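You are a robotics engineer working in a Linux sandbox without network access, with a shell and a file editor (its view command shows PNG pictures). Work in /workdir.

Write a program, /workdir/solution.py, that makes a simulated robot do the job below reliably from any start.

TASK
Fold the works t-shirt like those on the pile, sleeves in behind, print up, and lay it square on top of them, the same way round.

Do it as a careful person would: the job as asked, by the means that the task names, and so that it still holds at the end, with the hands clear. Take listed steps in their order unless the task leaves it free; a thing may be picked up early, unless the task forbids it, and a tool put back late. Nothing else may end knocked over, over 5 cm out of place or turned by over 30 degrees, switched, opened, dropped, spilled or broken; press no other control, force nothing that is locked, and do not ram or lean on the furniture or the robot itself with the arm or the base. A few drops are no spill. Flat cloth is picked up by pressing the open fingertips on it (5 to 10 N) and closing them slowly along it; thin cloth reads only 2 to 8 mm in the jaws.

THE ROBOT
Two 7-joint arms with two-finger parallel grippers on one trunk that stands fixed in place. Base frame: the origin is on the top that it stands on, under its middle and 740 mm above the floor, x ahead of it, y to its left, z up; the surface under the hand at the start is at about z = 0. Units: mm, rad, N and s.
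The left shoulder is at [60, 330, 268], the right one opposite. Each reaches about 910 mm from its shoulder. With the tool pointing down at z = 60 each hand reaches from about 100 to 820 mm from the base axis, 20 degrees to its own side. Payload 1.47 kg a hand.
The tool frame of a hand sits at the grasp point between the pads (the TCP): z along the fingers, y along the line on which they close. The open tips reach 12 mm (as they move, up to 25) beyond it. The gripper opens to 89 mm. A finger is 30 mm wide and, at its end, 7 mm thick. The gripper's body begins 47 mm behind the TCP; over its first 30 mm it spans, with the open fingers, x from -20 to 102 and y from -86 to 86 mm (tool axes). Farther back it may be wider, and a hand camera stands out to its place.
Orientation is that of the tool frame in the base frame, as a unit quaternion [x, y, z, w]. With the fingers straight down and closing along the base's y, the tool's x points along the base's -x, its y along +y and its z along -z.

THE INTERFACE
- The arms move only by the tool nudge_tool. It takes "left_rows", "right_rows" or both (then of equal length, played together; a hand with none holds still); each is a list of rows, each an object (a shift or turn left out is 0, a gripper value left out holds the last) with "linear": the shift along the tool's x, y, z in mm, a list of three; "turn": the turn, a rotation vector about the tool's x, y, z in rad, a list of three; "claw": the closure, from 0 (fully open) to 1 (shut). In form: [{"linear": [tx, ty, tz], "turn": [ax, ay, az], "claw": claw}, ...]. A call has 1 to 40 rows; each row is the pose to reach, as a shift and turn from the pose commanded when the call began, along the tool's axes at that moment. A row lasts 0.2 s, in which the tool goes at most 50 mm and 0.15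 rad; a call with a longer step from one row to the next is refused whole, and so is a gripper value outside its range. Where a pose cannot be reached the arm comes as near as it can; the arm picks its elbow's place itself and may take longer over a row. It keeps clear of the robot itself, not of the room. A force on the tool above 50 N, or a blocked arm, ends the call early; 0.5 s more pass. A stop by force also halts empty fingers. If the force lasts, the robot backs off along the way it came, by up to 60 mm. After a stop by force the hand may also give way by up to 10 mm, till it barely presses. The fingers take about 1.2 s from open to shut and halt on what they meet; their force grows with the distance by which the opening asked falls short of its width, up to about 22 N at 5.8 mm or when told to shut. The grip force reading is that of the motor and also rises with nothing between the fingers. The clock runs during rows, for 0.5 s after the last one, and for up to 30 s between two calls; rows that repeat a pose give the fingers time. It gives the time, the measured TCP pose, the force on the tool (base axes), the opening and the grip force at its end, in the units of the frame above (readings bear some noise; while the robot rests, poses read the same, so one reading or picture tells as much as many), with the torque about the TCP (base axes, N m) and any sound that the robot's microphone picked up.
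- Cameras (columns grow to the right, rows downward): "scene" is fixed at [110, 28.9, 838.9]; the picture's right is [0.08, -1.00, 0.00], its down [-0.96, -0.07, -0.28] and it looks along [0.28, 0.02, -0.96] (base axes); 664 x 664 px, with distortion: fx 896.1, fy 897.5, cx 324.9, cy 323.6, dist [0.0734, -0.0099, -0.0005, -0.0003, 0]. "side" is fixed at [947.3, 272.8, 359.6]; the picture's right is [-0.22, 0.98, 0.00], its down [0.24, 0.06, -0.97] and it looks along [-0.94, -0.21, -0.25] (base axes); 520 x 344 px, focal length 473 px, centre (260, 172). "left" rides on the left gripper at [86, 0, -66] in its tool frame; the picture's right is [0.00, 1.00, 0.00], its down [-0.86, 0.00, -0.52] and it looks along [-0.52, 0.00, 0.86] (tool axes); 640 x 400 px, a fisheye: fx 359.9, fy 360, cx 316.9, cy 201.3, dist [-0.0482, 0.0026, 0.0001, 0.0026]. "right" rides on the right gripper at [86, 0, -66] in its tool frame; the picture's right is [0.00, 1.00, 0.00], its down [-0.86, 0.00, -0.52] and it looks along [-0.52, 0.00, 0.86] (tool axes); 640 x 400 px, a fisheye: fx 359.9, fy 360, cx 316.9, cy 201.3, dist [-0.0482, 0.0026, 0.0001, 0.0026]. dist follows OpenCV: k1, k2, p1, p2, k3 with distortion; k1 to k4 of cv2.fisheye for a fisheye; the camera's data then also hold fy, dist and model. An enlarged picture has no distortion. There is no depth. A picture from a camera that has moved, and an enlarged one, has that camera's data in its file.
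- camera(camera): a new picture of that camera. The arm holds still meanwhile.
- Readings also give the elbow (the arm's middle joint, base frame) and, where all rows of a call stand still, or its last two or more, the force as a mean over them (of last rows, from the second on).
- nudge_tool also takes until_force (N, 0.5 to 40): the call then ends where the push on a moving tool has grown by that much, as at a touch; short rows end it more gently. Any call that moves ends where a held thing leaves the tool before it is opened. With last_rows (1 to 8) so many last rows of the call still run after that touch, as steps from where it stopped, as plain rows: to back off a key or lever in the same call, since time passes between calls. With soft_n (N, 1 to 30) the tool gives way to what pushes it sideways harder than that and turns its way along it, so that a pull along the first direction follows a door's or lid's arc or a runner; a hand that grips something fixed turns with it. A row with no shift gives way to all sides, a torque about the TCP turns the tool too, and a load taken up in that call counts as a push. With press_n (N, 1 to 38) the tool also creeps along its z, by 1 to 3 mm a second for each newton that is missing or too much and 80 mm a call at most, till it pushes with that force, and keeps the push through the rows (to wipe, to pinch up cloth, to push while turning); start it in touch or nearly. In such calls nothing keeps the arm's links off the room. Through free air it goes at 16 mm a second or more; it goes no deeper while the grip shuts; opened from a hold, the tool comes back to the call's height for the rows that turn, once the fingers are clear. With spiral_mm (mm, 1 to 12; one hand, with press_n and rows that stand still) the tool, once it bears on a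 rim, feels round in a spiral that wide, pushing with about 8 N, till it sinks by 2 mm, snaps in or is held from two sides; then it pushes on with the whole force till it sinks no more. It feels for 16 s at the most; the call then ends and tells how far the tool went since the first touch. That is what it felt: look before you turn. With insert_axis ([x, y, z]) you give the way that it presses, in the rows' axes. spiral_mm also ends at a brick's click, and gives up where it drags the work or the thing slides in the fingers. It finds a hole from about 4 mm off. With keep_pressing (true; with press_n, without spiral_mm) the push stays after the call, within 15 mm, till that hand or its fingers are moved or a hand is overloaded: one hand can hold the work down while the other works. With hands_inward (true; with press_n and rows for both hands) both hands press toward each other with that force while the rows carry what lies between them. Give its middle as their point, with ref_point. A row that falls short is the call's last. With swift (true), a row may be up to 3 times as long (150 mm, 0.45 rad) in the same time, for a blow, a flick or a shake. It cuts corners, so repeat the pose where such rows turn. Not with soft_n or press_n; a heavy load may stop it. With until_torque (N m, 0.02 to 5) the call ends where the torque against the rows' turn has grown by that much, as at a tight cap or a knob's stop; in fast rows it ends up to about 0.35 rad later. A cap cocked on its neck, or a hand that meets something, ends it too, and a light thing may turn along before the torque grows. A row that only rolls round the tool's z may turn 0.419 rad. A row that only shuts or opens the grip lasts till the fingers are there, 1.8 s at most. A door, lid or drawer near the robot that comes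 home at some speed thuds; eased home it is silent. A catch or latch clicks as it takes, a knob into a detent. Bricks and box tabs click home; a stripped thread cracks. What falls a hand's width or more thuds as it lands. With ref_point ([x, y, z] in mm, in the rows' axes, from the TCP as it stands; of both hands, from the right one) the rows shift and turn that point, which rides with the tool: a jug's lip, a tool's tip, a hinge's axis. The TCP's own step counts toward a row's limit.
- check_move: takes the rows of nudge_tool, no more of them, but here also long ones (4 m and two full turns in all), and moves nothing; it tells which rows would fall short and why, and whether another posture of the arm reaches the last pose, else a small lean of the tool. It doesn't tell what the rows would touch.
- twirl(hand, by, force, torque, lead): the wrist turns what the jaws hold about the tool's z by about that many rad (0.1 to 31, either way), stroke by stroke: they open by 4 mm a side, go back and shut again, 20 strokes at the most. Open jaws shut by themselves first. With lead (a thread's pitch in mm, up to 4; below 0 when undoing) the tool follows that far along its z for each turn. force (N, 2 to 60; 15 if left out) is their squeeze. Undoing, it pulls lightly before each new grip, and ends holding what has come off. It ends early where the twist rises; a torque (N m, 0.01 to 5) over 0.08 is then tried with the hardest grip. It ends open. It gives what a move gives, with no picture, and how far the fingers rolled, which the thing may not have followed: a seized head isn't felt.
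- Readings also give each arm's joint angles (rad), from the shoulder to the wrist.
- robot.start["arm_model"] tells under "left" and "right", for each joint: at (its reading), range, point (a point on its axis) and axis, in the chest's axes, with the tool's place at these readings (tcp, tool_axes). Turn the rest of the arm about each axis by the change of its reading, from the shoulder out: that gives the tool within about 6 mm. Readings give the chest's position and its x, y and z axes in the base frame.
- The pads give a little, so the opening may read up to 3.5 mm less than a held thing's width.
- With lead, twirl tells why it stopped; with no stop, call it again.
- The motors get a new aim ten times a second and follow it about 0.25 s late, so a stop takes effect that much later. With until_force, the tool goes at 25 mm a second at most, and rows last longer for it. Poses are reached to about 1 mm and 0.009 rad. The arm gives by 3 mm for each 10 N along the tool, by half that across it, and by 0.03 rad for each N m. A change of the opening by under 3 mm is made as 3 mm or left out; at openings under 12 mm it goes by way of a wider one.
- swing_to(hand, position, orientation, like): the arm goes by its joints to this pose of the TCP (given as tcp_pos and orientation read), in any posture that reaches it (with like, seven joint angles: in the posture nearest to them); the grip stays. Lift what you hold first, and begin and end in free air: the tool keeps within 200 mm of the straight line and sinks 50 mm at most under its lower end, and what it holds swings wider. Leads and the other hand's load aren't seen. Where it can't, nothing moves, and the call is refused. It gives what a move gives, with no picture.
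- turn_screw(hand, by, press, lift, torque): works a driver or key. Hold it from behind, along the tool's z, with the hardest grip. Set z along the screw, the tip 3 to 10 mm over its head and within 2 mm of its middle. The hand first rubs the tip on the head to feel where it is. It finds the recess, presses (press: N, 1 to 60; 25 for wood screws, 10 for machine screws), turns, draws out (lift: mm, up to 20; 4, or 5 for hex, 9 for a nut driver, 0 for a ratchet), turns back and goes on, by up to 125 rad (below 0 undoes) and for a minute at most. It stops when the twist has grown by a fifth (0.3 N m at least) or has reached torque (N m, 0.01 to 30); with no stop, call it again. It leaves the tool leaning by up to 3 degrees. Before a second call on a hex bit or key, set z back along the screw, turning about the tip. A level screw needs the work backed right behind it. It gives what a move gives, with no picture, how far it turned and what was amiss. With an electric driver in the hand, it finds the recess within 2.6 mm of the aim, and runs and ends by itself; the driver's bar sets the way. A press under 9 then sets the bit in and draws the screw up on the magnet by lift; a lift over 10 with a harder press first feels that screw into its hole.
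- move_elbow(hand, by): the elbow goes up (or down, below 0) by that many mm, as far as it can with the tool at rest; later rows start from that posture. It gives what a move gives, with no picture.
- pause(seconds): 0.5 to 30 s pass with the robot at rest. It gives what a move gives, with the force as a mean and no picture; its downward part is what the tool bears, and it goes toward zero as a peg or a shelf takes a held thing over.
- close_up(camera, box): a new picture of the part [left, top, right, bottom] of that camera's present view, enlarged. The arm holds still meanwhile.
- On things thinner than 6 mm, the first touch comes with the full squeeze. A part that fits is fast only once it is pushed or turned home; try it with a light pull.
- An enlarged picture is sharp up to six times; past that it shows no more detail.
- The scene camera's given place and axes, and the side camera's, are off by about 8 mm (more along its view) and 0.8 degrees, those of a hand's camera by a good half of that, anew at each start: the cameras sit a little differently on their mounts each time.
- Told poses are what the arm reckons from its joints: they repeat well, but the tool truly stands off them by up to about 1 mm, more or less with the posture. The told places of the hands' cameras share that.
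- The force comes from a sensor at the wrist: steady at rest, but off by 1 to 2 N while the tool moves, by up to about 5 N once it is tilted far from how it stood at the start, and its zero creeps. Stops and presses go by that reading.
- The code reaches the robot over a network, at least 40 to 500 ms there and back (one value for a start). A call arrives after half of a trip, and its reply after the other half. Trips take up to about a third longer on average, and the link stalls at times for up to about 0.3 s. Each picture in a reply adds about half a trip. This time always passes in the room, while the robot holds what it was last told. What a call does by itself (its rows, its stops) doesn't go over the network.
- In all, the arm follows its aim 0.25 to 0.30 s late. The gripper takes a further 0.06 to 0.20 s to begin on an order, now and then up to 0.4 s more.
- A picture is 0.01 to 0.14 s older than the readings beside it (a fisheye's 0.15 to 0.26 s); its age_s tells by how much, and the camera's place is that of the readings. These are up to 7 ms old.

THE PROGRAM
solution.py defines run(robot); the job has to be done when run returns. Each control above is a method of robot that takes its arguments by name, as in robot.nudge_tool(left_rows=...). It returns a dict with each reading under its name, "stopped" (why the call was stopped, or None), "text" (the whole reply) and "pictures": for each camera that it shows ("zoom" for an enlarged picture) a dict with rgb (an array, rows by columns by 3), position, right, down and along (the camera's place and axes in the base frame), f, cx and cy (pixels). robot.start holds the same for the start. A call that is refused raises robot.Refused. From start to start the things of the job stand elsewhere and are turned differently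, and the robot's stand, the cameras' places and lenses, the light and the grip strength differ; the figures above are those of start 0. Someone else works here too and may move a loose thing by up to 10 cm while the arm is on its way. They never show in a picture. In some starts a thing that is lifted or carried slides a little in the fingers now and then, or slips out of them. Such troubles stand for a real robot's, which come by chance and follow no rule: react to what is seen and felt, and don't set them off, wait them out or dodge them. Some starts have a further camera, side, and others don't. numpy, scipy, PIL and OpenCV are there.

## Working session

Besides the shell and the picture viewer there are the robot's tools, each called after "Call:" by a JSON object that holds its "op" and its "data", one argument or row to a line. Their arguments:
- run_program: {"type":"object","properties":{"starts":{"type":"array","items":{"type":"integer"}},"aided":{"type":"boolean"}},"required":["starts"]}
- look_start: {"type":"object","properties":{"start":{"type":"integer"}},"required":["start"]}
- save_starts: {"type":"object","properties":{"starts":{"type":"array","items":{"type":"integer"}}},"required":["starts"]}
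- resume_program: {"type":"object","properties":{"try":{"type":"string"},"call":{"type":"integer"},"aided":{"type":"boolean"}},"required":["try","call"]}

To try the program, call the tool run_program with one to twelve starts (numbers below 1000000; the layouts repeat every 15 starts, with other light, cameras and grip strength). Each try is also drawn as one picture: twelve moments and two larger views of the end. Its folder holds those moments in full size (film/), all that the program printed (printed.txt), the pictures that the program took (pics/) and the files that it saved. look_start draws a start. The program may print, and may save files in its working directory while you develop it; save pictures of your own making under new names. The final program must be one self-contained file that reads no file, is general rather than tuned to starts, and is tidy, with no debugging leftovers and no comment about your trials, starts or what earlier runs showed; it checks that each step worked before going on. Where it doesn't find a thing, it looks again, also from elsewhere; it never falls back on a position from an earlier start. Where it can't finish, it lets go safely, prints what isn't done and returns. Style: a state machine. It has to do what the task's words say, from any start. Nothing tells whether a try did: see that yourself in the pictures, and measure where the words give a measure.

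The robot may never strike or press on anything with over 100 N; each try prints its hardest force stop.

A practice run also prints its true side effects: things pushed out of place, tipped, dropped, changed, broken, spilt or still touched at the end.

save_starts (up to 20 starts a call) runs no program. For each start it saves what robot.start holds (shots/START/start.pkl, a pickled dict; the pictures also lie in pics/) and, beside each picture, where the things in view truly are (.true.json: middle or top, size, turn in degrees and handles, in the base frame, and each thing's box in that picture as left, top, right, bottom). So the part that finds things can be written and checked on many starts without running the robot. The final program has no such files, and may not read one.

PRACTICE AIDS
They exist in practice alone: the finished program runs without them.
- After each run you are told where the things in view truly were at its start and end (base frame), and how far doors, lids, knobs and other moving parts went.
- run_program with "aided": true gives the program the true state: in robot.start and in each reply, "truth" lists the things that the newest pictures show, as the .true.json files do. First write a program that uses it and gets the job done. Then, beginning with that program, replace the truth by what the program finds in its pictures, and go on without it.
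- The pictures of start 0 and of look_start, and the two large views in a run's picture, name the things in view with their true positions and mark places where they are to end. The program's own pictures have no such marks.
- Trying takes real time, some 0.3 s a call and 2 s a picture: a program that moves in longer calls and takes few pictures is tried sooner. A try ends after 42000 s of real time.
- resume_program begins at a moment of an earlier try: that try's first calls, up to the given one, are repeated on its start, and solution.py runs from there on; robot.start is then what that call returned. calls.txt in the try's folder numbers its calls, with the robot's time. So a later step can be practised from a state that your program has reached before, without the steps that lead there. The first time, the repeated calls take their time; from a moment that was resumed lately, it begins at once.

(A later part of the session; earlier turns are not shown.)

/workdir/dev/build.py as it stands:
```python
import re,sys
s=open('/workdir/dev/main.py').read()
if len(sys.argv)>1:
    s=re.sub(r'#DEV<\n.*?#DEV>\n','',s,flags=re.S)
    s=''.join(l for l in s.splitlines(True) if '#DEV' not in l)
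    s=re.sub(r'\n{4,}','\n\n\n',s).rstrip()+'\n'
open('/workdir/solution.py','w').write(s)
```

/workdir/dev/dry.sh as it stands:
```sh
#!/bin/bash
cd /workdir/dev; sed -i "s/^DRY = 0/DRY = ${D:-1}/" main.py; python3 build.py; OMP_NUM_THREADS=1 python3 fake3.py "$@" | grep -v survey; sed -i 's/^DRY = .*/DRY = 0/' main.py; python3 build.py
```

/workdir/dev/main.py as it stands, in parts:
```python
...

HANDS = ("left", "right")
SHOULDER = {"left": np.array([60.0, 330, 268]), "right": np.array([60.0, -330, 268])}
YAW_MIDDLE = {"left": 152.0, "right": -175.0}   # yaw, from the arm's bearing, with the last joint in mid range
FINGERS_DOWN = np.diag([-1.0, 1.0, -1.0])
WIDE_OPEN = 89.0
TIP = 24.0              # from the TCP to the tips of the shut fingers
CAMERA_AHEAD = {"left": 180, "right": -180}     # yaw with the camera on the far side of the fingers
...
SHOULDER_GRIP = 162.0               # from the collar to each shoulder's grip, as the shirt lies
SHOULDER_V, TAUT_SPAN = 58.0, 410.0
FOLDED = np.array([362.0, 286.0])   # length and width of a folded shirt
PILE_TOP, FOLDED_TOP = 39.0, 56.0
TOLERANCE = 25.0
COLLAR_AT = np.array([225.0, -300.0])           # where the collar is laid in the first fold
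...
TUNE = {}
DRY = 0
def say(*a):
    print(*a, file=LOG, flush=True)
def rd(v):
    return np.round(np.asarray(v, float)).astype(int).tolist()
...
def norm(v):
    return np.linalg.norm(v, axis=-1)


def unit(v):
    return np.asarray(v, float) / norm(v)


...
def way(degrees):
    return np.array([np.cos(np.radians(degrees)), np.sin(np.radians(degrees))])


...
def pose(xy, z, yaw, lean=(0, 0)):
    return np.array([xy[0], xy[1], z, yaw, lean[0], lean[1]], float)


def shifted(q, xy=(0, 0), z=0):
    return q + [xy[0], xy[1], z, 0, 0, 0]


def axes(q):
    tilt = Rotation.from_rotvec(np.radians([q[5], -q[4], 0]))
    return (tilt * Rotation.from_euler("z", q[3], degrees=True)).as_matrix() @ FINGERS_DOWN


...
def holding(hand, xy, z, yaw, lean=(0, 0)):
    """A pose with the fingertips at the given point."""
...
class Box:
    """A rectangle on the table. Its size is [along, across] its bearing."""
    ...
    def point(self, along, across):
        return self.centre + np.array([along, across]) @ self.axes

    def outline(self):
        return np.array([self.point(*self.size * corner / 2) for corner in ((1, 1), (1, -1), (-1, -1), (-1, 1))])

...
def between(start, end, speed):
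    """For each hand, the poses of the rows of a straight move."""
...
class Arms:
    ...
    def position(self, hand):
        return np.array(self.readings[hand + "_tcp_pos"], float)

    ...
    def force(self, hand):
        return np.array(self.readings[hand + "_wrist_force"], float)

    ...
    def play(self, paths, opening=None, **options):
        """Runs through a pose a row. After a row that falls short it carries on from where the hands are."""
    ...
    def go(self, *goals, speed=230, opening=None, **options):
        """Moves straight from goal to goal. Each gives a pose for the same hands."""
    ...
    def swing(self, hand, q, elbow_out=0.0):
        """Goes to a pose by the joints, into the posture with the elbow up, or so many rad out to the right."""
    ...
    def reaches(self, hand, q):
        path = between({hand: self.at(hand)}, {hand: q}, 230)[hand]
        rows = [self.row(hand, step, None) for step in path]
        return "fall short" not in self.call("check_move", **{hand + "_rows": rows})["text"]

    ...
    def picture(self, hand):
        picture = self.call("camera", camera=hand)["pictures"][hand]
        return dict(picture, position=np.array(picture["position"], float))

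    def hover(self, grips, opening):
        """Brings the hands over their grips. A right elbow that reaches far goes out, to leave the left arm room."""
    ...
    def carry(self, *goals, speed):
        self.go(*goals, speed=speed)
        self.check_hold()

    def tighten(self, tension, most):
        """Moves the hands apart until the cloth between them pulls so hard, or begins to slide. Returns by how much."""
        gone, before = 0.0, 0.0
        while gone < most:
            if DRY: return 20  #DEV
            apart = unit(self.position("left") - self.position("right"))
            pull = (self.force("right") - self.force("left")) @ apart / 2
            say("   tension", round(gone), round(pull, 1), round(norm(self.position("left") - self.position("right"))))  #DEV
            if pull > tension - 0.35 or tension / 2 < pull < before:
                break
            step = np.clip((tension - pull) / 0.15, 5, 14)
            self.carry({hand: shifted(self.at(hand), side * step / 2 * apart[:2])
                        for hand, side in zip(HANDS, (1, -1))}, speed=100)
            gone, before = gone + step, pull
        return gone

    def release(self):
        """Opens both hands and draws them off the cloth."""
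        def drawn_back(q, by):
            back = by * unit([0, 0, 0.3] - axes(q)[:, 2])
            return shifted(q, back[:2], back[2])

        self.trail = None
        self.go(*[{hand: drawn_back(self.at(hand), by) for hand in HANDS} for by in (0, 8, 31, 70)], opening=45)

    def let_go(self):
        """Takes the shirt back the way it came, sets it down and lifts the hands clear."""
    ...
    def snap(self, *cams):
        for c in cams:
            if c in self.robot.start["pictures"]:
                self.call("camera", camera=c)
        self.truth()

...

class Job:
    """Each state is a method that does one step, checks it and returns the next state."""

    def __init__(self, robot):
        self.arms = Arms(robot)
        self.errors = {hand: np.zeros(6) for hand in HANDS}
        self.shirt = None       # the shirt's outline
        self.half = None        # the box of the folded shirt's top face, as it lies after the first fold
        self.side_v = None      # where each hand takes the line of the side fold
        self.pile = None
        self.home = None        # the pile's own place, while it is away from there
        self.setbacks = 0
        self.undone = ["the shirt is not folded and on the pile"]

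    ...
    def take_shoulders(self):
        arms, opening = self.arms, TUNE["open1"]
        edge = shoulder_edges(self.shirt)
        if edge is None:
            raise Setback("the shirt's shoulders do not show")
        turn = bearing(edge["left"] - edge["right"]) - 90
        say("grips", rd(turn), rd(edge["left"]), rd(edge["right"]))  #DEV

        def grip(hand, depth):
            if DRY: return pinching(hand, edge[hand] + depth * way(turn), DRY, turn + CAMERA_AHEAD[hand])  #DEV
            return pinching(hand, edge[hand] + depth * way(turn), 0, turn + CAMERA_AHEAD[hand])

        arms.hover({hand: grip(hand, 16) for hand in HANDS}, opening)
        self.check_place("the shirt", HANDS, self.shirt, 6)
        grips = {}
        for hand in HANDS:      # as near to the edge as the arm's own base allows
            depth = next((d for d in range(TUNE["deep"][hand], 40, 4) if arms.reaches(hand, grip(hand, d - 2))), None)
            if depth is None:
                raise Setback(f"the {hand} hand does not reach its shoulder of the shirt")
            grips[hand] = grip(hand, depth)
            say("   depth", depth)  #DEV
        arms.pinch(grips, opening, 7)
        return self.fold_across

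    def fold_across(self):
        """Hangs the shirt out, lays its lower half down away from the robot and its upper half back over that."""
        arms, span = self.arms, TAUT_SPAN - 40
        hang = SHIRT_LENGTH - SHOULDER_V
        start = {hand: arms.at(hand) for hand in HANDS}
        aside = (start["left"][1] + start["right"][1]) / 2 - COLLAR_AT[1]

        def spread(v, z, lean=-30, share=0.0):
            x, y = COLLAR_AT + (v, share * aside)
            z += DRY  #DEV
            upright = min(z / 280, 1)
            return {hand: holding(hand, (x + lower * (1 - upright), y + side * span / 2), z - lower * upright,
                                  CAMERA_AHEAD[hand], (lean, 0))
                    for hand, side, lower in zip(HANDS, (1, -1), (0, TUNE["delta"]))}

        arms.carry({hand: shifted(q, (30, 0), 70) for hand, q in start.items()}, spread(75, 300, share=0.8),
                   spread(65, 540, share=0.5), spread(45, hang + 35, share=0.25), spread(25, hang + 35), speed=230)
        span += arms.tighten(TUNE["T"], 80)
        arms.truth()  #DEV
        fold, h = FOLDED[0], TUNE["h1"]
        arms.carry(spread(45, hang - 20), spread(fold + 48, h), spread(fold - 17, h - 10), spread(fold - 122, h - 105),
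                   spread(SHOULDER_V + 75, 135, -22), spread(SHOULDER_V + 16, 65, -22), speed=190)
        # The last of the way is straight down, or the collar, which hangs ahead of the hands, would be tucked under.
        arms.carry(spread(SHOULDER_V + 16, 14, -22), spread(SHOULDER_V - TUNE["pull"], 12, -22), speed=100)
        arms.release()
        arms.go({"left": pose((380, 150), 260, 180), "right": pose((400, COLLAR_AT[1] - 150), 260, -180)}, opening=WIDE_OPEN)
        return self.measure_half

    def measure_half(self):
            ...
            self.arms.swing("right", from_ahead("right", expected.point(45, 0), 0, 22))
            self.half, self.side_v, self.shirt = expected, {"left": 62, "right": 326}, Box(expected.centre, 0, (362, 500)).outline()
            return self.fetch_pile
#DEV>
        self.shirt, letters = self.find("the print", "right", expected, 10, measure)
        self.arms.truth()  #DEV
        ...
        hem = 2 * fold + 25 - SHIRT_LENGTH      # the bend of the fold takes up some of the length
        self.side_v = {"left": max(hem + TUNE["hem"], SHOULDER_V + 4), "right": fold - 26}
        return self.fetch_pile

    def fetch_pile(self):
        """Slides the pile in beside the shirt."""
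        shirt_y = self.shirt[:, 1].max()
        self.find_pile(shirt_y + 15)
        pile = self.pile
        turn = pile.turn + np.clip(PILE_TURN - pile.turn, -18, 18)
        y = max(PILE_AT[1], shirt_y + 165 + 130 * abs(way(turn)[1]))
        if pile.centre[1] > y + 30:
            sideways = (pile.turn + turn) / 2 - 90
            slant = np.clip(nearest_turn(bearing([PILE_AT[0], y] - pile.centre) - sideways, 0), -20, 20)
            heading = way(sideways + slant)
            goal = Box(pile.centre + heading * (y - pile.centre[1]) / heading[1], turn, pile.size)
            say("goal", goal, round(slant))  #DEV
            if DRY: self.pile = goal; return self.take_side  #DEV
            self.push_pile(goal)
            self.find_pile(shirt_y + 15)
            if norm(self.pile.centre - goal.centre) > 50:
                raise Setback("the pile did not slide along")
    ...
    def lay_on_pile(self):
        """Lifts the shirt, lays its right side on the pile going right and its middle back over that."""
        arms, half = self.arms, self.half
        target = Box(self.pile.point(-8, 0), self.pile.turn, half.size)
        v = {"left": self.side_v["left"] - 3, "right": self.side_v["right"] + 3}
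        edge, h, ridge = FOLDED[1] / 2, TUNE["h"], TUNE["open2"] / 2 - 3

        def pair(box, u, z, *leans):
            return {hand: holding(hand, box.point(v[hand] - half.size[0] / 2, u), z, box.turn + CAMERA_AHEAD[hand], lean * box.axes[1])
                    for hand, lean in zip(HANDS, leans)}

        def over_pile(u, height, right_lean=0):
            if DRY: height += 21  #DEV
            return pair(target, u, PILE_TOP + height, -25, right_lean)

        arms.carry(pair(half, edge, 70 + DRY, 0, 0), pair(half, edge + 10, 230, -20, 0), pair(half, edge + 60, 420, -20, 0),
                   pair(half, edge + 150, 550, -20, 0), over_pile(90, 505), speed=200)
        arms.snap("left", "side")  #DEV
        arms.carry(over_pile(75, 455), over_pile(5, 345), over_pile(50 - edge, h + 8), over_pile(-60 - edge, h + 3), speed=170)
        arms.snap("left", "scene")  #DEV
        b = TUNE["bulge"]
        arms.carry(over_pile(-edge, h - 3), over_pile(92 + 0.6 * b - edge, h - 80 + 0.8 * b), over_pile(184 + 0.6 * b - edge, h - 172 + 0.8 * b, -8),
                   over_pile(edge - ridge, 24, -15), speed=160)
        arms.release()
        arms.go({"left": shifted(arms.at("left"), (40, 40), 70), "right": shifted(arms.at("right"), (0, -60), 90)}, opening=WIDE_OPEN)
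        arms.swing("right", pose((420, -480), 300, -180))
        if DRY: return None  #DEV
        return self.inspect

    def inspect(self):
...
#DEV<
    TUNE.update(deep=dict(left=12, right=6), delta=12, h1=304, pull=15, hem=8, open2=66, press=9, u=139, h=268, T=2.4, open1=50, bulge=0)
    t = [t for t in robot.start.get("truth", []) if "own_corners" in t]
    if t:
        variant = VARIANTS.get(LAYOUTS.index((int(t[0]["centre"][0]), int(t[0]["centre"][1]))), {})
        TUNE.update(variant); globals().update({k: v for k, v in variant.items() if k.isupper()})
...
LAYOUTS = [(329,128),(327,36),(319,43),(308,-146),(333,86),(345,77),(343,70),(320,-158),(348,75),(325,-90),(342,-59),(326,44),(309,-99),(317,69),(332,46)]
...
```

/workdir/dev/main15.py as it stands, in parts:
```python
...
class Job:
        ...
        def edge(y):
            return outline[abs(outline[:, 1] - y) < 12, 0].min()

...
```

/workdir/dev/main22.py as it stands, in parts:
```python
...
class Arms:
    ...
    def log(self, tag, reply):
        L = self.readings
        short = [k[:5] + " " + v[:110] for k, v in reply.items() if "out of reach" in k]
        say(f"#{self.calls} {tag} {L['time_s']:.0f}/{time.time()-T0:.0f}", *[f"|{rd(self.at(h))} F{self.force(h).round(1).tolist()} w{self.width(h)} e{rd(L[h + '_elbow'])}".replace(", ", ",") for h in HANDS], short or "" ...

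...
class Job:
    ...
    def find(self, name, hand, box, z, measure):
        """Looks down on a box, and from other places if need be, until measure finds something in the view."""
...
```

```bash
cd /workdir && cat > /tmp/c.py <<'E'
import glob,re,numpy as np
for r in (20,22,23):
  for d in sorted(glob.glob(f'/workdir/runs/{r:03d}_start*')):
    t=open(d+'/log.txt').read(); s=int(d.split('start')[1])
    m=re.search(r'grips (-?\d+) \[(-?\d+), (-?\d+)\] \[(-?\d+), (-?\d+)\]',t)
    if not m: continue
    a=list(map(int,m.groups())); dep=re.findall(r'depth (\d+)',t)[:2]
    L=np.hypot(a[1]-60,a[2]-330); R=np.hypot(a[3]-60,a[4]+330)
    fa=t[t.find('== fold_across'):t.find('== measure_half')]
    h=re.search(r'skew (\S+) length (\d+)',t)
    g=re.search(r'side grips (.*)',t)
    top=[l.split()[3] for l in t[t.find('== inspect'):].split('\n') if 'truth' in l][:1]
    print(s,s%15,'edge dist',round(L),round(R),dep,'short' if 'short' in fa else '', h and h.groups(), g and g[1], top, 'span',re.findall(r'tension \d+ (\S+) (\d+)',fa)[-1:])
E
python3 /tmp/c.py; grep -n "TUNE.update(deep\|^VARIANTS" -A1 dev/main20.py dev/main22.py | cut -c1-250; sed -n 1,60p dev/fake3.py
```

```text
30 0 edge dist 97 318 ['14', '6']  ('-1.8', '384') [127, 356] ['85'] span [('3.4', '410')]
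32 2 edge dist 127 226 ['6', '6']  ('-6.2', '372') [104, 336] ['85'] span [('2.7', '457')]
33 3 edge dist 307 92 ['6', '14']  ('-4.5', '381') [122, 348] ['82'] span [('2.7', '435')]
34 4 edge dist 114 278 ['6', '6']  ('-4.4', '367') [95, 332] ['82'] span [('2.8', '418')]
35 5 edge dist 132 274 ['6', '6']  ('-5.2', '369') [98, 332] ['80'] span [('2.7', '421')]
37 7 edge dist 336 123 ['6', '6']  ('-3.4', '378') [116, 345] ['86'] span [('2.8', '444')]
38 8 edge dist 138 273 ['6', '6']  ('-3.8', '376') [112, 344] ['87'] span [('3.1', '416')]
39 9 edge dist 263 127 ['10', '10']  ('-1.1', '378') [116, 346] ['96'] span [('2.8', '400')]
41 11 edge dist 132 221 ['6', '6']  ('-5.1', '364') [88, 330] ['81'] span [('2.7', '439')]
42 12 edge dist 278 110 ['6', '6']  ('-6.1', '370') [99, 333] ['81'] span [('3.3', '434')]
44 14 edge dist 143 237 ['6', '6']  ('-0.6', '367') [87, 337] ['83'] span [('3.4', '425')]
45 0 edge dist 98 317 ['12', '6']  ('-3.7', '363') [84, 331] [] span [('2.8', '402')]
46 1 edge dist 141 227 ['12', '6']  ('-4.8', '361') [80, 330] [] span [('2.7', '416')]
47 2 edge dist 138 241 ['12', '6']  ('-2.9', '355') [75, 323] [] span [('3.0', '422')]
48 3 edge dist 322 91 ['12', '10'] short None None [] span [('2.2', '422')]
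49 4 edge dist 118 278 ['12', '6']  ('-2.5', '368') [94, 337] [] span [('2.8', '410')]
50 5 edge dist 134 274 ['12', '6']  ('-1.2', '364') [86, 335] [] span [('2.9', '416')]
52 7 edge dist 350 114 ['12', '6']  ('-3.6', '355') [75, 323] [] span [('2.9', '423')]
53 8 edge dist 138 274 ['12', '6']  ('-0.9', '354') [75, 325] [] span [('3.0', '426')]
55 10 edge dist 242 158 ['12', '6']  ('-2.1', '366') [90, 336] [] span [('3.1', '398')]
57 12 edge dist 278 113 ['12', '6']  ('-3.0', '370') [99, 339] [] span [('3.2', '414')]
58 13 edge dist 120 265 ['12', '6']  ('-1.2', '356') [75, 328] [] span [('2.7', '406')]
59 14 edge dist 148 236 ['12', '6']  ('1.8', '367') [91, 342] [] span [('2.9', '410')]
60 0 edge dist 97 317 ['12', '6']  ('0.7', '361') [83, 335] ['89'] span [('2.3', '401')]
61 1 edge dist 144 226 ['12', '6']  ('2.6', '360') [85, 336] ['76'] span [('1.6', '411')]
62 2 edge dist 147 236 ['12', '6']  None None [] span [('1.0', '405')]
63 3 edge dist 322 91 ['12', '6']  ('-2.8', '365') [76, 332] ['88'] span [('2.0', '383')]
64 4 edge dist 110 279 ['12', '6']  ('-1.4', '366') [89, 338] ['90'] span [('2.6', '403')]
67 7 edge dist 350 118 ['12', '6']  ('-0.2', '361') [78, 333] ['81'] span [('2.2', '397')]
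68 8 edge dist 137 276 ['12', '6']  ('-0.6', '365') [88, 337] ['95'] span [('2.2', '394')]
70 10 edge dist 232 155 ['12', '6']  ('0.5', '362') [80, 334] ['94'] span [('2.2', '402')]
72 12 edge dist 281 110 ['12', '6']  ('-1.7', '371') [92, 340] ['82'] span [('1.8', '406')]
73 13 edge dist 119 267 ['12', '6']  ('-0.4', '358') [75, 331] ['92'] span [('2.1', '401')]
74 14 edge dist 151 236 ['12', '6']  ('-1.3', '369') [92, 339] ['89'] span [('1.5', '389')]
dev/main20.py:830:    TUNE.update(deep=6, h1=316, pull=5, hem=22, open2=66, press=9, u=136, h=268, lean3=15)
dev/main20.py-831-    t = [t for t in robot.start.get("truth", []) if "own_corners" in t]
--
dev/main20.py:847:VARIANTS = {0: {}, 1: dict(pull=15), 2: dict(WIDE), 3: dict(WIDE, pull=15), 4: {}, 5: dict(pull=15, lean3=30), 7: dict(WIDE, lean3=30), 8: dict(open2=60, press=8, u=138),
dev/main20.py-848-  9: dict(deep=10, pull=25), 11: dict(WIDE, pull=15, open2=74, u=132), 12: dict(pull=15, h=276), 14: dict(hem=14)}
--
dev/main22.py:836:    TUNE.update(deep=dict(left=12, right=6), delta=10, h1=306, pull=15, hem=20, open2=66, press=9, u=140, h=268, lean3=15)
dev/main22.py-837-    t = [t for t in robot.start.get("truth", []) if "own_corners" in t]
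--
dev/main22.py:853:VARIANTS = {}
dev/main22.py-854-#DEV>
"""Stand-in with arm kinematics (elbow, limits, arm-arm distance): python3 fake3.py LAYOUTS"""
import sys, runpy, numpy as np
from multiprocessing import Pool
from scipy.spatial.transform import Rotation as Rot
from fake2 import Fake2, G
import arm
def frames(h,q):
    m=arm.M[h]; R=np.eye(3); t=np.zeros(3); P=[];A=[]
    for a,p,d in zip(np.array(m['axis']),np.array(m['point']),q-np.array(m['at'])):
        P.append(R@p+t+arm.C); A.append(R@a)
        Q=Rot.from_rotvec(a*d).as_matrix(); t=R@(p-Q@p)+t; R=R@Q
    p=R@m['tcp']+t+arm.C; T=R@np.array(m['tool_axes']).T; P=np.array(P);A=np.array(A)
    return p,T,P,np.vstack([np.cross(A,p-P).T,A.T*300])
def balls(h,q):
    p,T,P,_=frames(h,q); seg=lambda a,b,r,n=6:np.c_[np.linspace(a,b,n),np.full(n,r)]
    w=p-247*T[:,2]
    return np.vstack([seg(P[0]-[0,0,268],P[0],60),seg(P[0],P[3],55),seg(P[3],P[4],60,8),seg(P[4],w,60,3),seg(w,p-90*T[:,2],50,4),seg(p-70*T[:,2]-55*T[:,1],p-70*T[:,2]+55*T[:,1],32,3),seg(p-66*T[:,2],p+T@[86,0,-66],22,3),seg(p-40*T[:,2],p+15*T[:,2],20,3)])
def gap(a,b): return (np.linalg.norm(a[:,None,:3]-b[None,:,:3],axis=-1)-a[:,None,3]-b[None,:,3]).min()
POST=np.c_[np.linspace([20,0,0],[-10,0,800],17),np.full(17,25)]
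class Fake3(Fake2):
    def __init__(s,n):
        super().__init__(n); s.q={h:np.array(s.start[h+'_joint angles']) for h in('left','right')}; s.k=0; s.out=[]
    def reach(s,h,p,R,n=4):
        q=s.q[h]; lim=np.array(arm.M[h]['range'])
        for _ in range(n):
            a,T,P,J=frames(h,q); r=np.r_[p-a,300*Rot.from_matrix(R@T.T).as_rotvec()]
            d=J.T@np.linalg.solve(J@J.T+30*np.eye(6),r); q=np.clip(q+d*min(1,.4/max(abs(d).max(),1e-9)),lim[:,0],lim[:,1])
        s.q[h]=q; a,T,P,J=frames(h,q); s.cur[h+'_elbow']=P[3].tolist(); return np.linalg.norm(p-a),P[3],np.minimum(q-lim[:,0],lim[:,1]-q)
    def judge(s,rec):
        B={h:balls(h,s.q[h]) for h in s.q}; g=gap(B['left'],B['right'])
        if g<min(25,rec.get('arms',99)):
            a,b=B['left'],B['right']; D=np.linalg.norm(a[:,None,:3]-b[None,:,:3],axis=-1)-a[:,None,3]-b[None,:,3]; i,j=np.unravel_index(D.argmin(),D.shape)
            rec['arms']=round(g); rec['where']=(int(i),a[i,:3].round().tolist(),int(j),b[j,:3].round().tolist())
        for h in B:
            g=gap(B[h],POST)
            if g<25: rec[h[0]+'post']=min(rec.get(h[0]+'post',99),round(g))
            z=(B[h][12:27,2]-B[h][12:27,3]).min()
            if z<50: rec[h[0]+'low']=min(rec.get(h[0]+'low',99),round(z))
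    def note(s,rec,h,e,el,m):
        if e>2: rec[h[0]+'short']=max(rec.get(h[0]+'short',0),round(e))
        if el[0]<-95: rec[h[0]+'elbow']=min(rec.get(h[0]+'elbow',0),round(el[0]))
        if m.min()<.04: rec[h[0]+'limit']=int(m.argmin()+1)
    def done(s,rec):
        if rec: s.out.append(f"{sys._getframe(0) and next((f.function for f in __import__('inspect').stack() if f.frame.f_locals.get('self').__class__.__name__=='Job'),'')}#{s.k} {rec}")
    def nudge_tool(s,**k):
        s.k+=1; rec={}; base={h:(np.array(s.cur[h+'_tcp_pos']),Rot.from_quat(s.cur[h+'_orientation'])) for h in s.q}
        for i in range(len(k.get('left_rows') or k.get('right_rows'))):
            for h in s.q:
                if k.get(h+'_rows'):
                    r=k[h+'_rows'][i]; p,R=base[h]
                    s.note(rec,h,*s.reach(h,p+R.apply(r.get('linear',[0,0,0])),(R*Rot.from_rotvec(r.get('turn',[0,0,0]))).as_matrix()))
            s.judge(rec)
        s.done(rec); return super().nudge_tool(**k)
    def swing_to(s,hand,position,orientation,like):
        s.k+=1; rec={}; q0=s.q[hand]; s.q[hand]=np.array(like)
        s.note(rec,hand,*s.reach(hand,np.array(position),Rot.from_quat(orientation).as_matrix(),25)); q1=s.q[hand]
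        s.judge(rec); s.done(rec); return super().swing_to(hand,position,orientation,like)
    def move_elbow(s,hand,by):
        s.k+=1
        for _ in range(40):
```

```bash
cd /workdir
python3 - <<'E'
p='/workdir/dev/main.py'; s=open(p).read()
def rep(a,b,n=1):
    global s
    assert s.count(a)==n,(a,s.count(a)); s=s.replace(a,b)
rep('''SHOULDER_V, TAUT_SPAN = 58.0, 410.0
''','''SHOULDER_V, TAUT_SPAN = 58.0, 410.0
SLOPE_V, SLOPE_U = 20.0, 120.0      # a point of the shoulder's edge, half way from the collar to the sleeve
''')
rep('''        gone, before = 0.0, 0.0
        while gone < most:
            if DRY: return 20  #DEV
            apart = unit(self.position("left") - self.position("right"))
            pull = (self.force("right") - self.force("left")) @ apart / 2
            say("   tension", round(gone), round(pull, 1), round(norm(self.position("left") - self.position("right"))))  #DEV
            if pull > tension - 0.35 or tension / 2 < pull < before:
                break
            step = np.clip((tension - pull) / 0.15, 5, 14)
            self.carry({hand: shifted(self.at(hand), side * step / 2 * apart[:2])
                        for hand, side in zip(HANDS, (1, -1))}, speed=100)
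            gone, before = gone + step, pull
        return gone
''','''        apart = unit(self.position("left") - self.position("right"))
        gone, before, step, sliding = 0.0, 0.0, 0.0, False
        while gone < most and not sliding:
            if DRY: return 20  #DEV
            pull = (self.force("right") - self.force("left")) @ apart / 2
            say("   tension", round(gone), round(pull, 1), round(norm(self.position("left") - self.position("right"))))  #DEV
            sliding = before > 1 and pull - before < 0.03 * step
            if pull > tension - 0.35 and not sliding:
                break
            step = -5 if sliding else np.clip((tension - pull) / 0.15, 6, 14)
            self.carry({hand: shifted(self.at(hand), SIDE[hand] * step / 2 * apart[:2]) for hand in HANDS}, speed=100)
            gone, before = gone + step, pull
        return gone

    def stroke(self, start, end, press):
        """Presses the fingertips down and draws them along."""
        self.go({hand: shifted(q, z=45) for hand, q in start.items()})
        self.go(start, speed=100)
        self.play({hand: [start[hand]] * 6 + path for hand, path in between(start, end, 40).items()}, press_n=press)
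        self.go({hand: shifted(self.at(hand), z=70) for hand in end})
''')
rep('''HANDS = ("left", "right")
''','''HANDS = ("left", "right")
SIDE = {"left": 1, "right": -1}
''')
rep('''        self.side_v = None      # where each hand takes the line of the side fold
''','''        self.slack = None       # by how much each shoulder falls short of lying flat
        self.smoothings = 0
        self.side_v = None      # where each hand takes the line of the side fold
''')
rep('''            depth = next((d for d in range(TUNE["deep"][hand], 40, 4) if arms.reaches(hand, grip(hand, d - 2))), None)
''','''            least = max(TUNE["deep"][hand], round(CLEAR_OF_BASE - norm(edge[hand] - SHOULDER[hand][:2])))
            depth = next((d for d in range(least, 40, 4) if arms.reaches(hand, grip(hand, d - 4))), None)
''')
rep('''TIP = 24.0 ''','''CLEAR_OF_BASE = 106.0   # from an arm's first axis to its own fingertips
TIP = 24.0 ''')
rep('''        arms.go({"left": pose((380, 150), 260, 180), "right": pose((400, COLLAR_AT[1] - 150), 260, -180)}, opening=WIDE_OPEN)
        return self.measure_half
''','''        arms.go(ASIDE, opening=WIDE_OPEN)
        return self.measure_half
''')
rep('''class Job:
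''','''ASIDE = {"left": pose((380, 150), 260, 180), "right": pose((400, -450), 260, -180)}     # clear of the half-folded shirt


class Job:
''')
rep('''Box(expected.centre, 0, (362, 500)).outline()
            return self.fetch_pile
''','''Box(expected.centre, 0, (362, 500)).outline()
            self.slack = {"left": 5, "right": 25}
            return self.fetch_pile if self.smoothings else self.smooth_shoulders
''')
rep('''        self.side_v = {"left": max(hem + TUNE["hem"], SHOULDER_V + 4), "right": fold - 26}
        return self.fetch_pile
''','''        self.side_v = {"left": max(hem + TUNE["hem"], SHOULDER_V + 4), "right": fold - 26}
        self.slack = {hand: v[abs(u - SIDE[hand] * SLOPE_U) < 4].min() - SLOPE_V for hand in HANDS}
        say("slack", rd(list(self.slack.values())), "v", rd(list(self.side_v.values())))  #DEV
        return self.smooth_shoulders if max(self.slack.values()) > 8 and self.smoothings < 2 else self.fetch_pile

    def smooth_shoulders(self):
        """Strokes the ridge that the landing leaves in the shoulders out towards the robot."""
        arms, half = self.arms, self.half

        def tips(hand, v):
            xy = half.point(v - half.size[0] / 2, SIDE[hand] * SLOPE_U)
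            return holding(hand, xy, 12 + DRY, half.turn + CAMERA_AHEAD[hand], -22 * half.axes[0])

        start = {hand: tips(hand, SLOPE_V + self.slack[hand]) for hand in HANDS}
        self.smoothings += 1
        arms.hover(start, 12)
        arms.stroke(start, {hand: tips(hand, SLOPE_V + min(self.slack[hand], 0) - TUNE["over"]) for hand in HANDS}, 4)
        arms.go(ASIDE, opening=WIDE_OPEN)
        return self.measure_half
''')
rep('''        def over_pile(u, height, right_lean=0):
            if DRY: height += 21  #DEV
            return pair(target, u, PILE_TOP + height, -25, right_lean)
''','''        def over_pile(u, height, right_lean=0, left_lean=-25):
            if DRY: height += 21  #DEV
            return pair(target, u, PILE_TOP + height, left_lean, right_lean)
''')
rep('''        b = TUNE["bulge"]
        arms.carry(over_pile(-edge, h - 3), over_pile(92 + 0.6 * b - edge, h - 80 + 0.8 * b), over_pile(184 + 0.6 * b - edge, h - 172 + 0.8 * b, -8),
                   over_pile(edge - ridge, 24, -15), speed=160)
''','''        arms.carry(over_pile(-edge, h - 3), over_pile(92 - edge, h - 80), over_pile(184 - edge, h - 172, -8, (TUNE["lean"] - 25) / 2),
                   over_pile(edge - ridge, 24, -15, TUNE["lean"]), speed=160)
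''')
rep('''        if DRY: return None  #DEV
        return self.inspect
''','''#DEV<
        def stereo(tag):
            for across in (-70, 30, 130):
                arms.swing("left", pose(self.pile.point(25, across), 370, self.pile.turn + 180, 22 * way(self.pile.turn)))
                arms.picture("left")
                say("stereo", tag, arms.calls)
            arms.snap("side")
        stereo(0)
        if TUNE["pat"]:
            def at(v, u, height):
                return {"left": holding("left", target.point(v - half.size[0] / 2, u), PILE_TOP + height + 21 * bool(DRY), target.turn + 180, -40 * target.axes[1])}
            for k, along in enumerate((v["right"], v["left"])):
                if not k: arms.swing("left", at(along, 110, 130)["left"])
                if TUNE["pat"] == 1:
                    arms.go(at(along, 105, 90), opening=12)
                    arms.go(at(along, 105, 16), at(along, 105, 14), at(along, 115, 90), speed=120)
                else:
                    arms.go(at(along, 85, 90), opening=12)
                    arms.go(at(along, 85, 22), at(along, 150, 20), at(along, 165, 90), speed=120)
            arms.go({"left": shifted(arms.at("left"), (80, 0), 90)}, opening=WIDE_OPEN)
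            stereo(1)
        if DRY: return None
#DEV>
        return self.inspect
''')
rep('''    TUNE.update(deep=dict(left=12, right=6), delta=12, h1=304, pull=15, hem=8, open2=66, press=9, u=139, h=268, T=2.4, open1=50, bulge=0)
''','''    TUNE.update(deep=dict(left=6, right=6), delta=13, h1=307, pull=15, hem=8, open2=66, press=9, u=139, h=268, T=2.7, open1=50, over=4, lean=-25, pat=0)
''')
rep('''LAYOUTS.index((int(t[0]["centre"][0]), int(t[0]["centre"][1])))''','''int(np.argmin(norm(np.array(LAYOUTS) - t[0]["centre"][:2])))''')
i=s.index('VARIANTS = {0'); s=s[:i]+'''VARIANTS = {0: dict(pat=1), 1: dict(pat=2, pull=5), 2: dict(pat=1), 3: dict(pat=2), 4: dict(lean=-45, pat=1), 5: dict(lean=-45, pull=5, pat=2), 6: dict(pat=2, open1=60),
  7: dict(pat=1, pull=5), 8: dict(pat=2), 9: dict(lean=-45, open1=60), 10: dict(pat=1), 11: dict(pat=1, open2=58, press=8), 12: dict(pat=2, open2=58, press=8), 13: dict(pat=2), 14: dict(lean=-45)}
#DEV>
'''
open(p,'w').write(s)
E
grep -n "truth" dev/fake2.py dev/fake3.py | head; sed -n 60,90p dev/fake3.py; time dev/dry.sh 0 1 2 3 5 6 7 9 12 14
```

```text
        for _ in range(40):
            p,T,P,J=frames(hand,s.q[hand]); n=np.linalg.svd(J)[2][-1]*.03
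            c=max((s.q[hand]+d for d in(0*n,n,-n)),key=lambda q:frames(hand,q)[2][3][2]); s.q[hand]=c; s.reach(hand,p,T,2)
        return dict(s.cur)
def one(n):
    import io,contextlib,os
    os.makedirs(f'/tmp/f{n}',exist_ok=True); os.chdir(f'/tmp/f{n}'); f=Fake3(int(n)); o=io.StringIO()
    with contextlib.redirect_stdout(o): runpy.run_path('/workdir/solution.py')['run'](f)
    return f"== {n} {[l.strip() for l in open('log.txt') if l.split()[0] in('goal','SETBACK')]}\n  "+'\n  '.join(f.out).replace("'","")
if __name__=='__main__':
    with Pool(6) as p: print(*p.map(one,sys.argv[1:] or [0,1,2,3,5,6,7,12,13,14]),sep='\n')
== 0 ['goal Box([395, 135] -9.0 [335, 263]) 8']
== 1 ['goal Box([395, 135] -9.0 [334, 265]) 17']
== 2 ['goal Box([395, 135] -9.0 [336, 266]) 9']
== 3 ['goal Box([395, 135] -9.0 [335, 265]) 5']
== 5 ['goal Box([395, 135] -9.0 [336, 265]) 9']
== 6 ['goal Box([395, 135] -9.0 [335, 264]) 7']
== 7 ['goal Box([395, 130] -1.0 [334, 264]) -11']
== 9 ['goal Box([395, 135] -9.0 [336, 265]) 11']
== 12 ['goal Box([395, 135] -9.0 [333, 261]) 10']
== 14 ['goal Box([395, 130] 2.2 [333, 263]) -10']
  lay_on_pile#38 {lelbow: -109}
  lay_on_pile#39 {lelbow: -152}
  lay_on_pile#40 {lelbow: -143}
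real	0m18.331s
user	0m31.952s
sys	0m2.127s
```

```bash
cd /workdir && sed -n '/== lay_on_pile/,$p' /tmp/f14/log.txt | cut -c1-200; sed -n '/== lay_on_pile/,/== inspect/p' runs/023_start74/log.txt | cut -c1-200;  sed -n '/== smooth/,/== meas/p' /tmp/f14/log.txt | cut -c1-200
```

```text
== lay_on_pile
#49 nudge 42/5 |[261,225,587,182,1,-25] F[-0.0,0.0,0.0] w4.5 e[-25,445,529] |[519,210,579,-178,35,41] F[-0.0,0.0,0.0] w4.5 e[201,-254,519]   
   truth [[632,-156,10],[558,267,2],[171,351,7],[212,-177,40]] [183,53,2] 56 [[192,-200,15],[632,-156,10],[558,267,2],[171,351,7]]
   tpile [377, 639, 30] 110
#51 nudge 46/5 |[272,-68,353,182,1,-25] F[-0.0,-0.0,-0.0] w4.5 e[17,375,559] |[543,-68,355,-178,0,0] F[-0.0,-0.0,-0.0] w4.5 e[210,-321,525]   
   truth [[632,-156,10],[558,267,2],[171,351,7],[212,-177,40]] [183,53,2] 56 [[192,-200,15],[632,-156,10],[558,267,2],[171,351,7]]
   tpile [377, 639, 30] 110
#53 nudge 49/6 |[260,255,101,182,2,-45] F[-0.0,0.0,-0.0] w4.5 e[-109,442,485] |[524,247,107,-178,15,3] F[-0.0,0.0,-0.0] w4.5 e[267,-142,370]   
#54 nudge 51/6 |[259,295,158,182,2,-45] F[-0.0,0.0,-0.0] w45.0 e[-152,416,459] |[510,244,176,-178,15,3] F[-0.0,0.0,-0.0] w45.0 e[256,-148,399]   
#55 nudge 52/6 |[299,335,228,182,2,-45] F[-0.0,0.0,-0.0] w89.0 e[-123,439,476] |[510,184,266,-178,15,3] F[-0.0,0.0,-0.0] w89.0 e[247,-202,462]   
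#56 swing 52/6 |[299,335,228,182,2,-45] F[-0.0,0.0,-0.0] w89.0 e[-123,439,476] |[420,-480,300,-180,0,0] F[-0.0,0.0,-0.0] w89.0 e[26,-316,563]   
#57 swing 52/6 |[423,61,370,182,22,1] F[-0.0,0.0,-0.0] w89.0 e[33,360,563] |[420,-480,300,-180,0,0] F[-0.0,0.0,-0.0] w89.0 e[26,-316,563]   
stereo 0 58
#59 swing 52/6 |[419,161,370,182,22,1] F[-0.0,0.0,-0.0] w89.0 e[-25,392,547] |[420,-480,300,-180,0,0] F[-0.0,0.0,-0.0] w89.0 e[26,-316,563]   
stereo 0 60
#61 swing 52/6 |[415,261,370,182,16,2] F[-0.0,0.0,-0.0] w89.0 e[-58,369,538] |[420,-480,300,-180,0,0] F[-0.0,0.0,-0.0] w89.0 e[26,-316,563]   
stereo 0 62
   truth [[632,-156,10],[558,267,2],[171,351,7],[212,-177,40]] [183,53,2] 56 [[192,-200,15],[632,-156,10],[558,267,2],[171,351,7]]
   tpile [377, 639, 30] 110
== lay_on_pile
#52 nudge 108/2589 |[295,218,562,187,3,-25] F[1.3,0.0,-0.7] w6.1 e[-31,430,533] |[534,223,553,-173,36,42] F[-0.2,1.0,0.0] w6.8 e[208,-249,513]   
   truth [[321,259,173],[300,222,456],[325,249,367],[354,189,86]] [244,209,422] 566 [[221,178,493],[591,218,193],[567,291,489],[230,235,350]]
#55 nudge 113/2932 |[330,-70,332,187,3,-24] F[0.2,0.1,-0.3] w6.1 e[37,345,564] |[582,-52,333,-173,0,0] F[-0.4,0.3,-0.4] w6.8 e[246,-300,499]   
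   truth [[326,91,59],[330,-56,228],[353,-12,144],[342,174,41]] [287,-111,192] 336 [[256,-118,266],[607,-53,316],[590,102,51],[334,163,42]]
   tpile [404, 129, 29] 96.0
   tpile [388, 127, 9] 93.0
#58 nudge 118/3347 |[293,239,83,187,3,-25] F[0.4,-0.1,0.3] w6.1 e[-54,425,526] |[538,259,86,-174,19,6] F[-0.1,-0.7,0.9] w6.8 e[267,-138,361]   
#59 nudge 122/3523 |[290,263,149,187,-8,-22] F[-0.1,-0.1,0.2] w45.2 e[-69,412,524] |[521,253,152,-173,19,6] F[0.5,0.2,-0.3] w44.8 e[257,-152,402]   
#60 nudge 124/3536 |[331,303,218,186,-9,-22] F[-0.1,0.2,0.0] w88.7 e[-52,410,532] |[521,192,243,-173,19,6] F[0.7,0.2,-0.1] w88.3 e[246,-209,467]   
#61 swing 127/3547 |[331,303,218,186,-9,-22] F[-0.1,0.0,0.0] w88.7 e[-52,410,532] |[419,-480,300,-180,0,0] F[-0.1,0.2,0.3] w88.3 e[25,-317,563]   
== inspect
== smooth_shoulders
#29 swing 22/3 |[280,0,210,180,-22,0] F[4.9,-145.7,-0.0] w89.0 e[91,296,562] |[451,-300,430,-180,22,0] F[-4.9,145.7,0.0] w89.0 e[-50,-343,544]   
#30 swing 22/3 |[280,0,210,180,-22,0] F[4.9,-145.7,-0.0] w89.0 e[91,296,562] |[280,-420,210,-180,-22,0] F[-4.9,145.7,0.0] w89.0 e[-23,-308,553]   
#31 move_ 22/4 |[280,0,210,180,-22,0] F[4.9,-145.7,-0.0] w89.0 e[91,296,562] |[280,-420,210,-180,-22,0] F[-4.9,145.7,0.0] w89.0 e[-23,-308,553]   
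#32 nudge 24/4 |[259,-180,125,180,-22,0] F[0.2,-1.9,-0.0] w12.0 e[161,172,499] |[279,-420,125,-180,-22,0] F[-0.2,1.9,0.0] w12.0 e[14,-318,562]   
#33 nudge 24/4 |[259,-180,80,180,-22,0] F[0.2,-1.9,-0.0] w12.0 e[169,160,487] |[279,-420,80,-180,-22,0] F[-0.2,1.9,0.0] w12.0 e[47,-328,565]   
#34 nudge 26/4 |[259,-180,35,180,-22,0] F[0.2,-1.9,-0.0] w12.0 e[177,146,470] |[279,-420,35,-180,-22,0] F[-0.2,1.9,0.0] w12.0 e[90,-340,564]   
#35 nudge 28/4 |[250,-180,35,180,-22,0] F[0.0,0.0,0.0] w12.0 e[174,146,473] |[250,-420,35,-180,-22,0] F[0.0,0.0,0.0] w12.0 e[65,-334,566]   
#36 nudge 30/4 |[250,-180,105,180,-22,0] F[0.0,0.0,0.0] w12.0 e[161,168,497] |[250,-420,105,-180,-22,0] F[0.0,0.0,0.0] w12.0 e[-3,-313,559]   
#37 nudge 32/4 |[380,150,260,180,0,0] F[3.4,-102.1,-0.0] w89.0 e[21,373,560] |[400,-450,260,-180,0,0] F[-3.4,102.1,0.0] w89.0 e[-2,-318,559]   
== measure_half
```

```bash
cd /workdir && python3 - <<'E'
p='/workdir/dev/main.py'; s=open(p).read()
def rep(a,b,n=1):
    global s
    assert s.count(a)==n,(a,s.count(a)); s=s.replace(a,b)
rep('''height, right_lean=0, left_lean=-25):''','''height, right_lean=0):''')
rep('''PILE_TOP + height, left_lean, right_lean)''','''PILE_TOP + height, -25, right_lean)''')
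rep(''', -8, (TUNE["lean"] - 25) / 2)''',', -8)')
rep(''', -15, TUNE["lean"])''',', -15)')
rep(" lean=-25, pat=0"," pat=0")
i=s.index('VARIANTS = {0'); s=s[:i]+'''VARIANTS = {0: dict(pat=1), 1: dict(pat=2, pull=5), 2: dict(pat=1), 3: dict(pat=2), 4: dict(pat=1), 5: dict(pull=5, pat=2), 6: dict(pat=2, open1=60),
  7: dict(pat=1, pull=5), 8: dict(pat=2), 9: dict(pat=2, open1=60), 10: dict(pat=1), 11: dict(pat=1, open2=58, press=8), 12: dict(pat=2, open2=58, press=8), 13: dict(pat=2), 14: dict(pat=1)}
#DEV>
'''
open(p,'w').write(s)
E
dev/dry.sh 0 1 2 3 5 6 7 8 9 10 12 13 14; grep -n "^DRY" solution.py; cp dev/main.py dev/main24.py
```

```text
== 0 ['goal Box([395, 135] -9.0 [335, 263]) 8']
== 1 ['goal Box([395, 135] -9.0 [334, 265]) 17']
== 2 ['goal Box([395, 135] -9.0 [336, 266]) 9']
== 3 ['goal Box([395, 135] -9.0 [335, 265]) 5']
== 5 ['goal Box([395, 135] -9.0 [336, 265]) 9']
== 6 ['goal Box([395, 135] -9.0 [335, 264]) 7']
== 7 ['goal Box([395, 130] -1.0 [334, 264]) -11']
== 8 ['goal Box([395, 135] -9.0 [333, 262]) 16']
== 9 ['goal Box([395, 135] -9.0 [336, 265]) 11']
== 10 ['goal Box([395, 135] -9.0 [334, 266]) 15']
== 12 ['goal Box([395, 135] -9.0 [333, 261]) 10']
== 13 ['goal Box([395, 135] -9.0 [335, 263]) 15']
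== 14 ['goal Box([395, 130] 2.2 [333, 263]) -10']
51:DRY = 0
```

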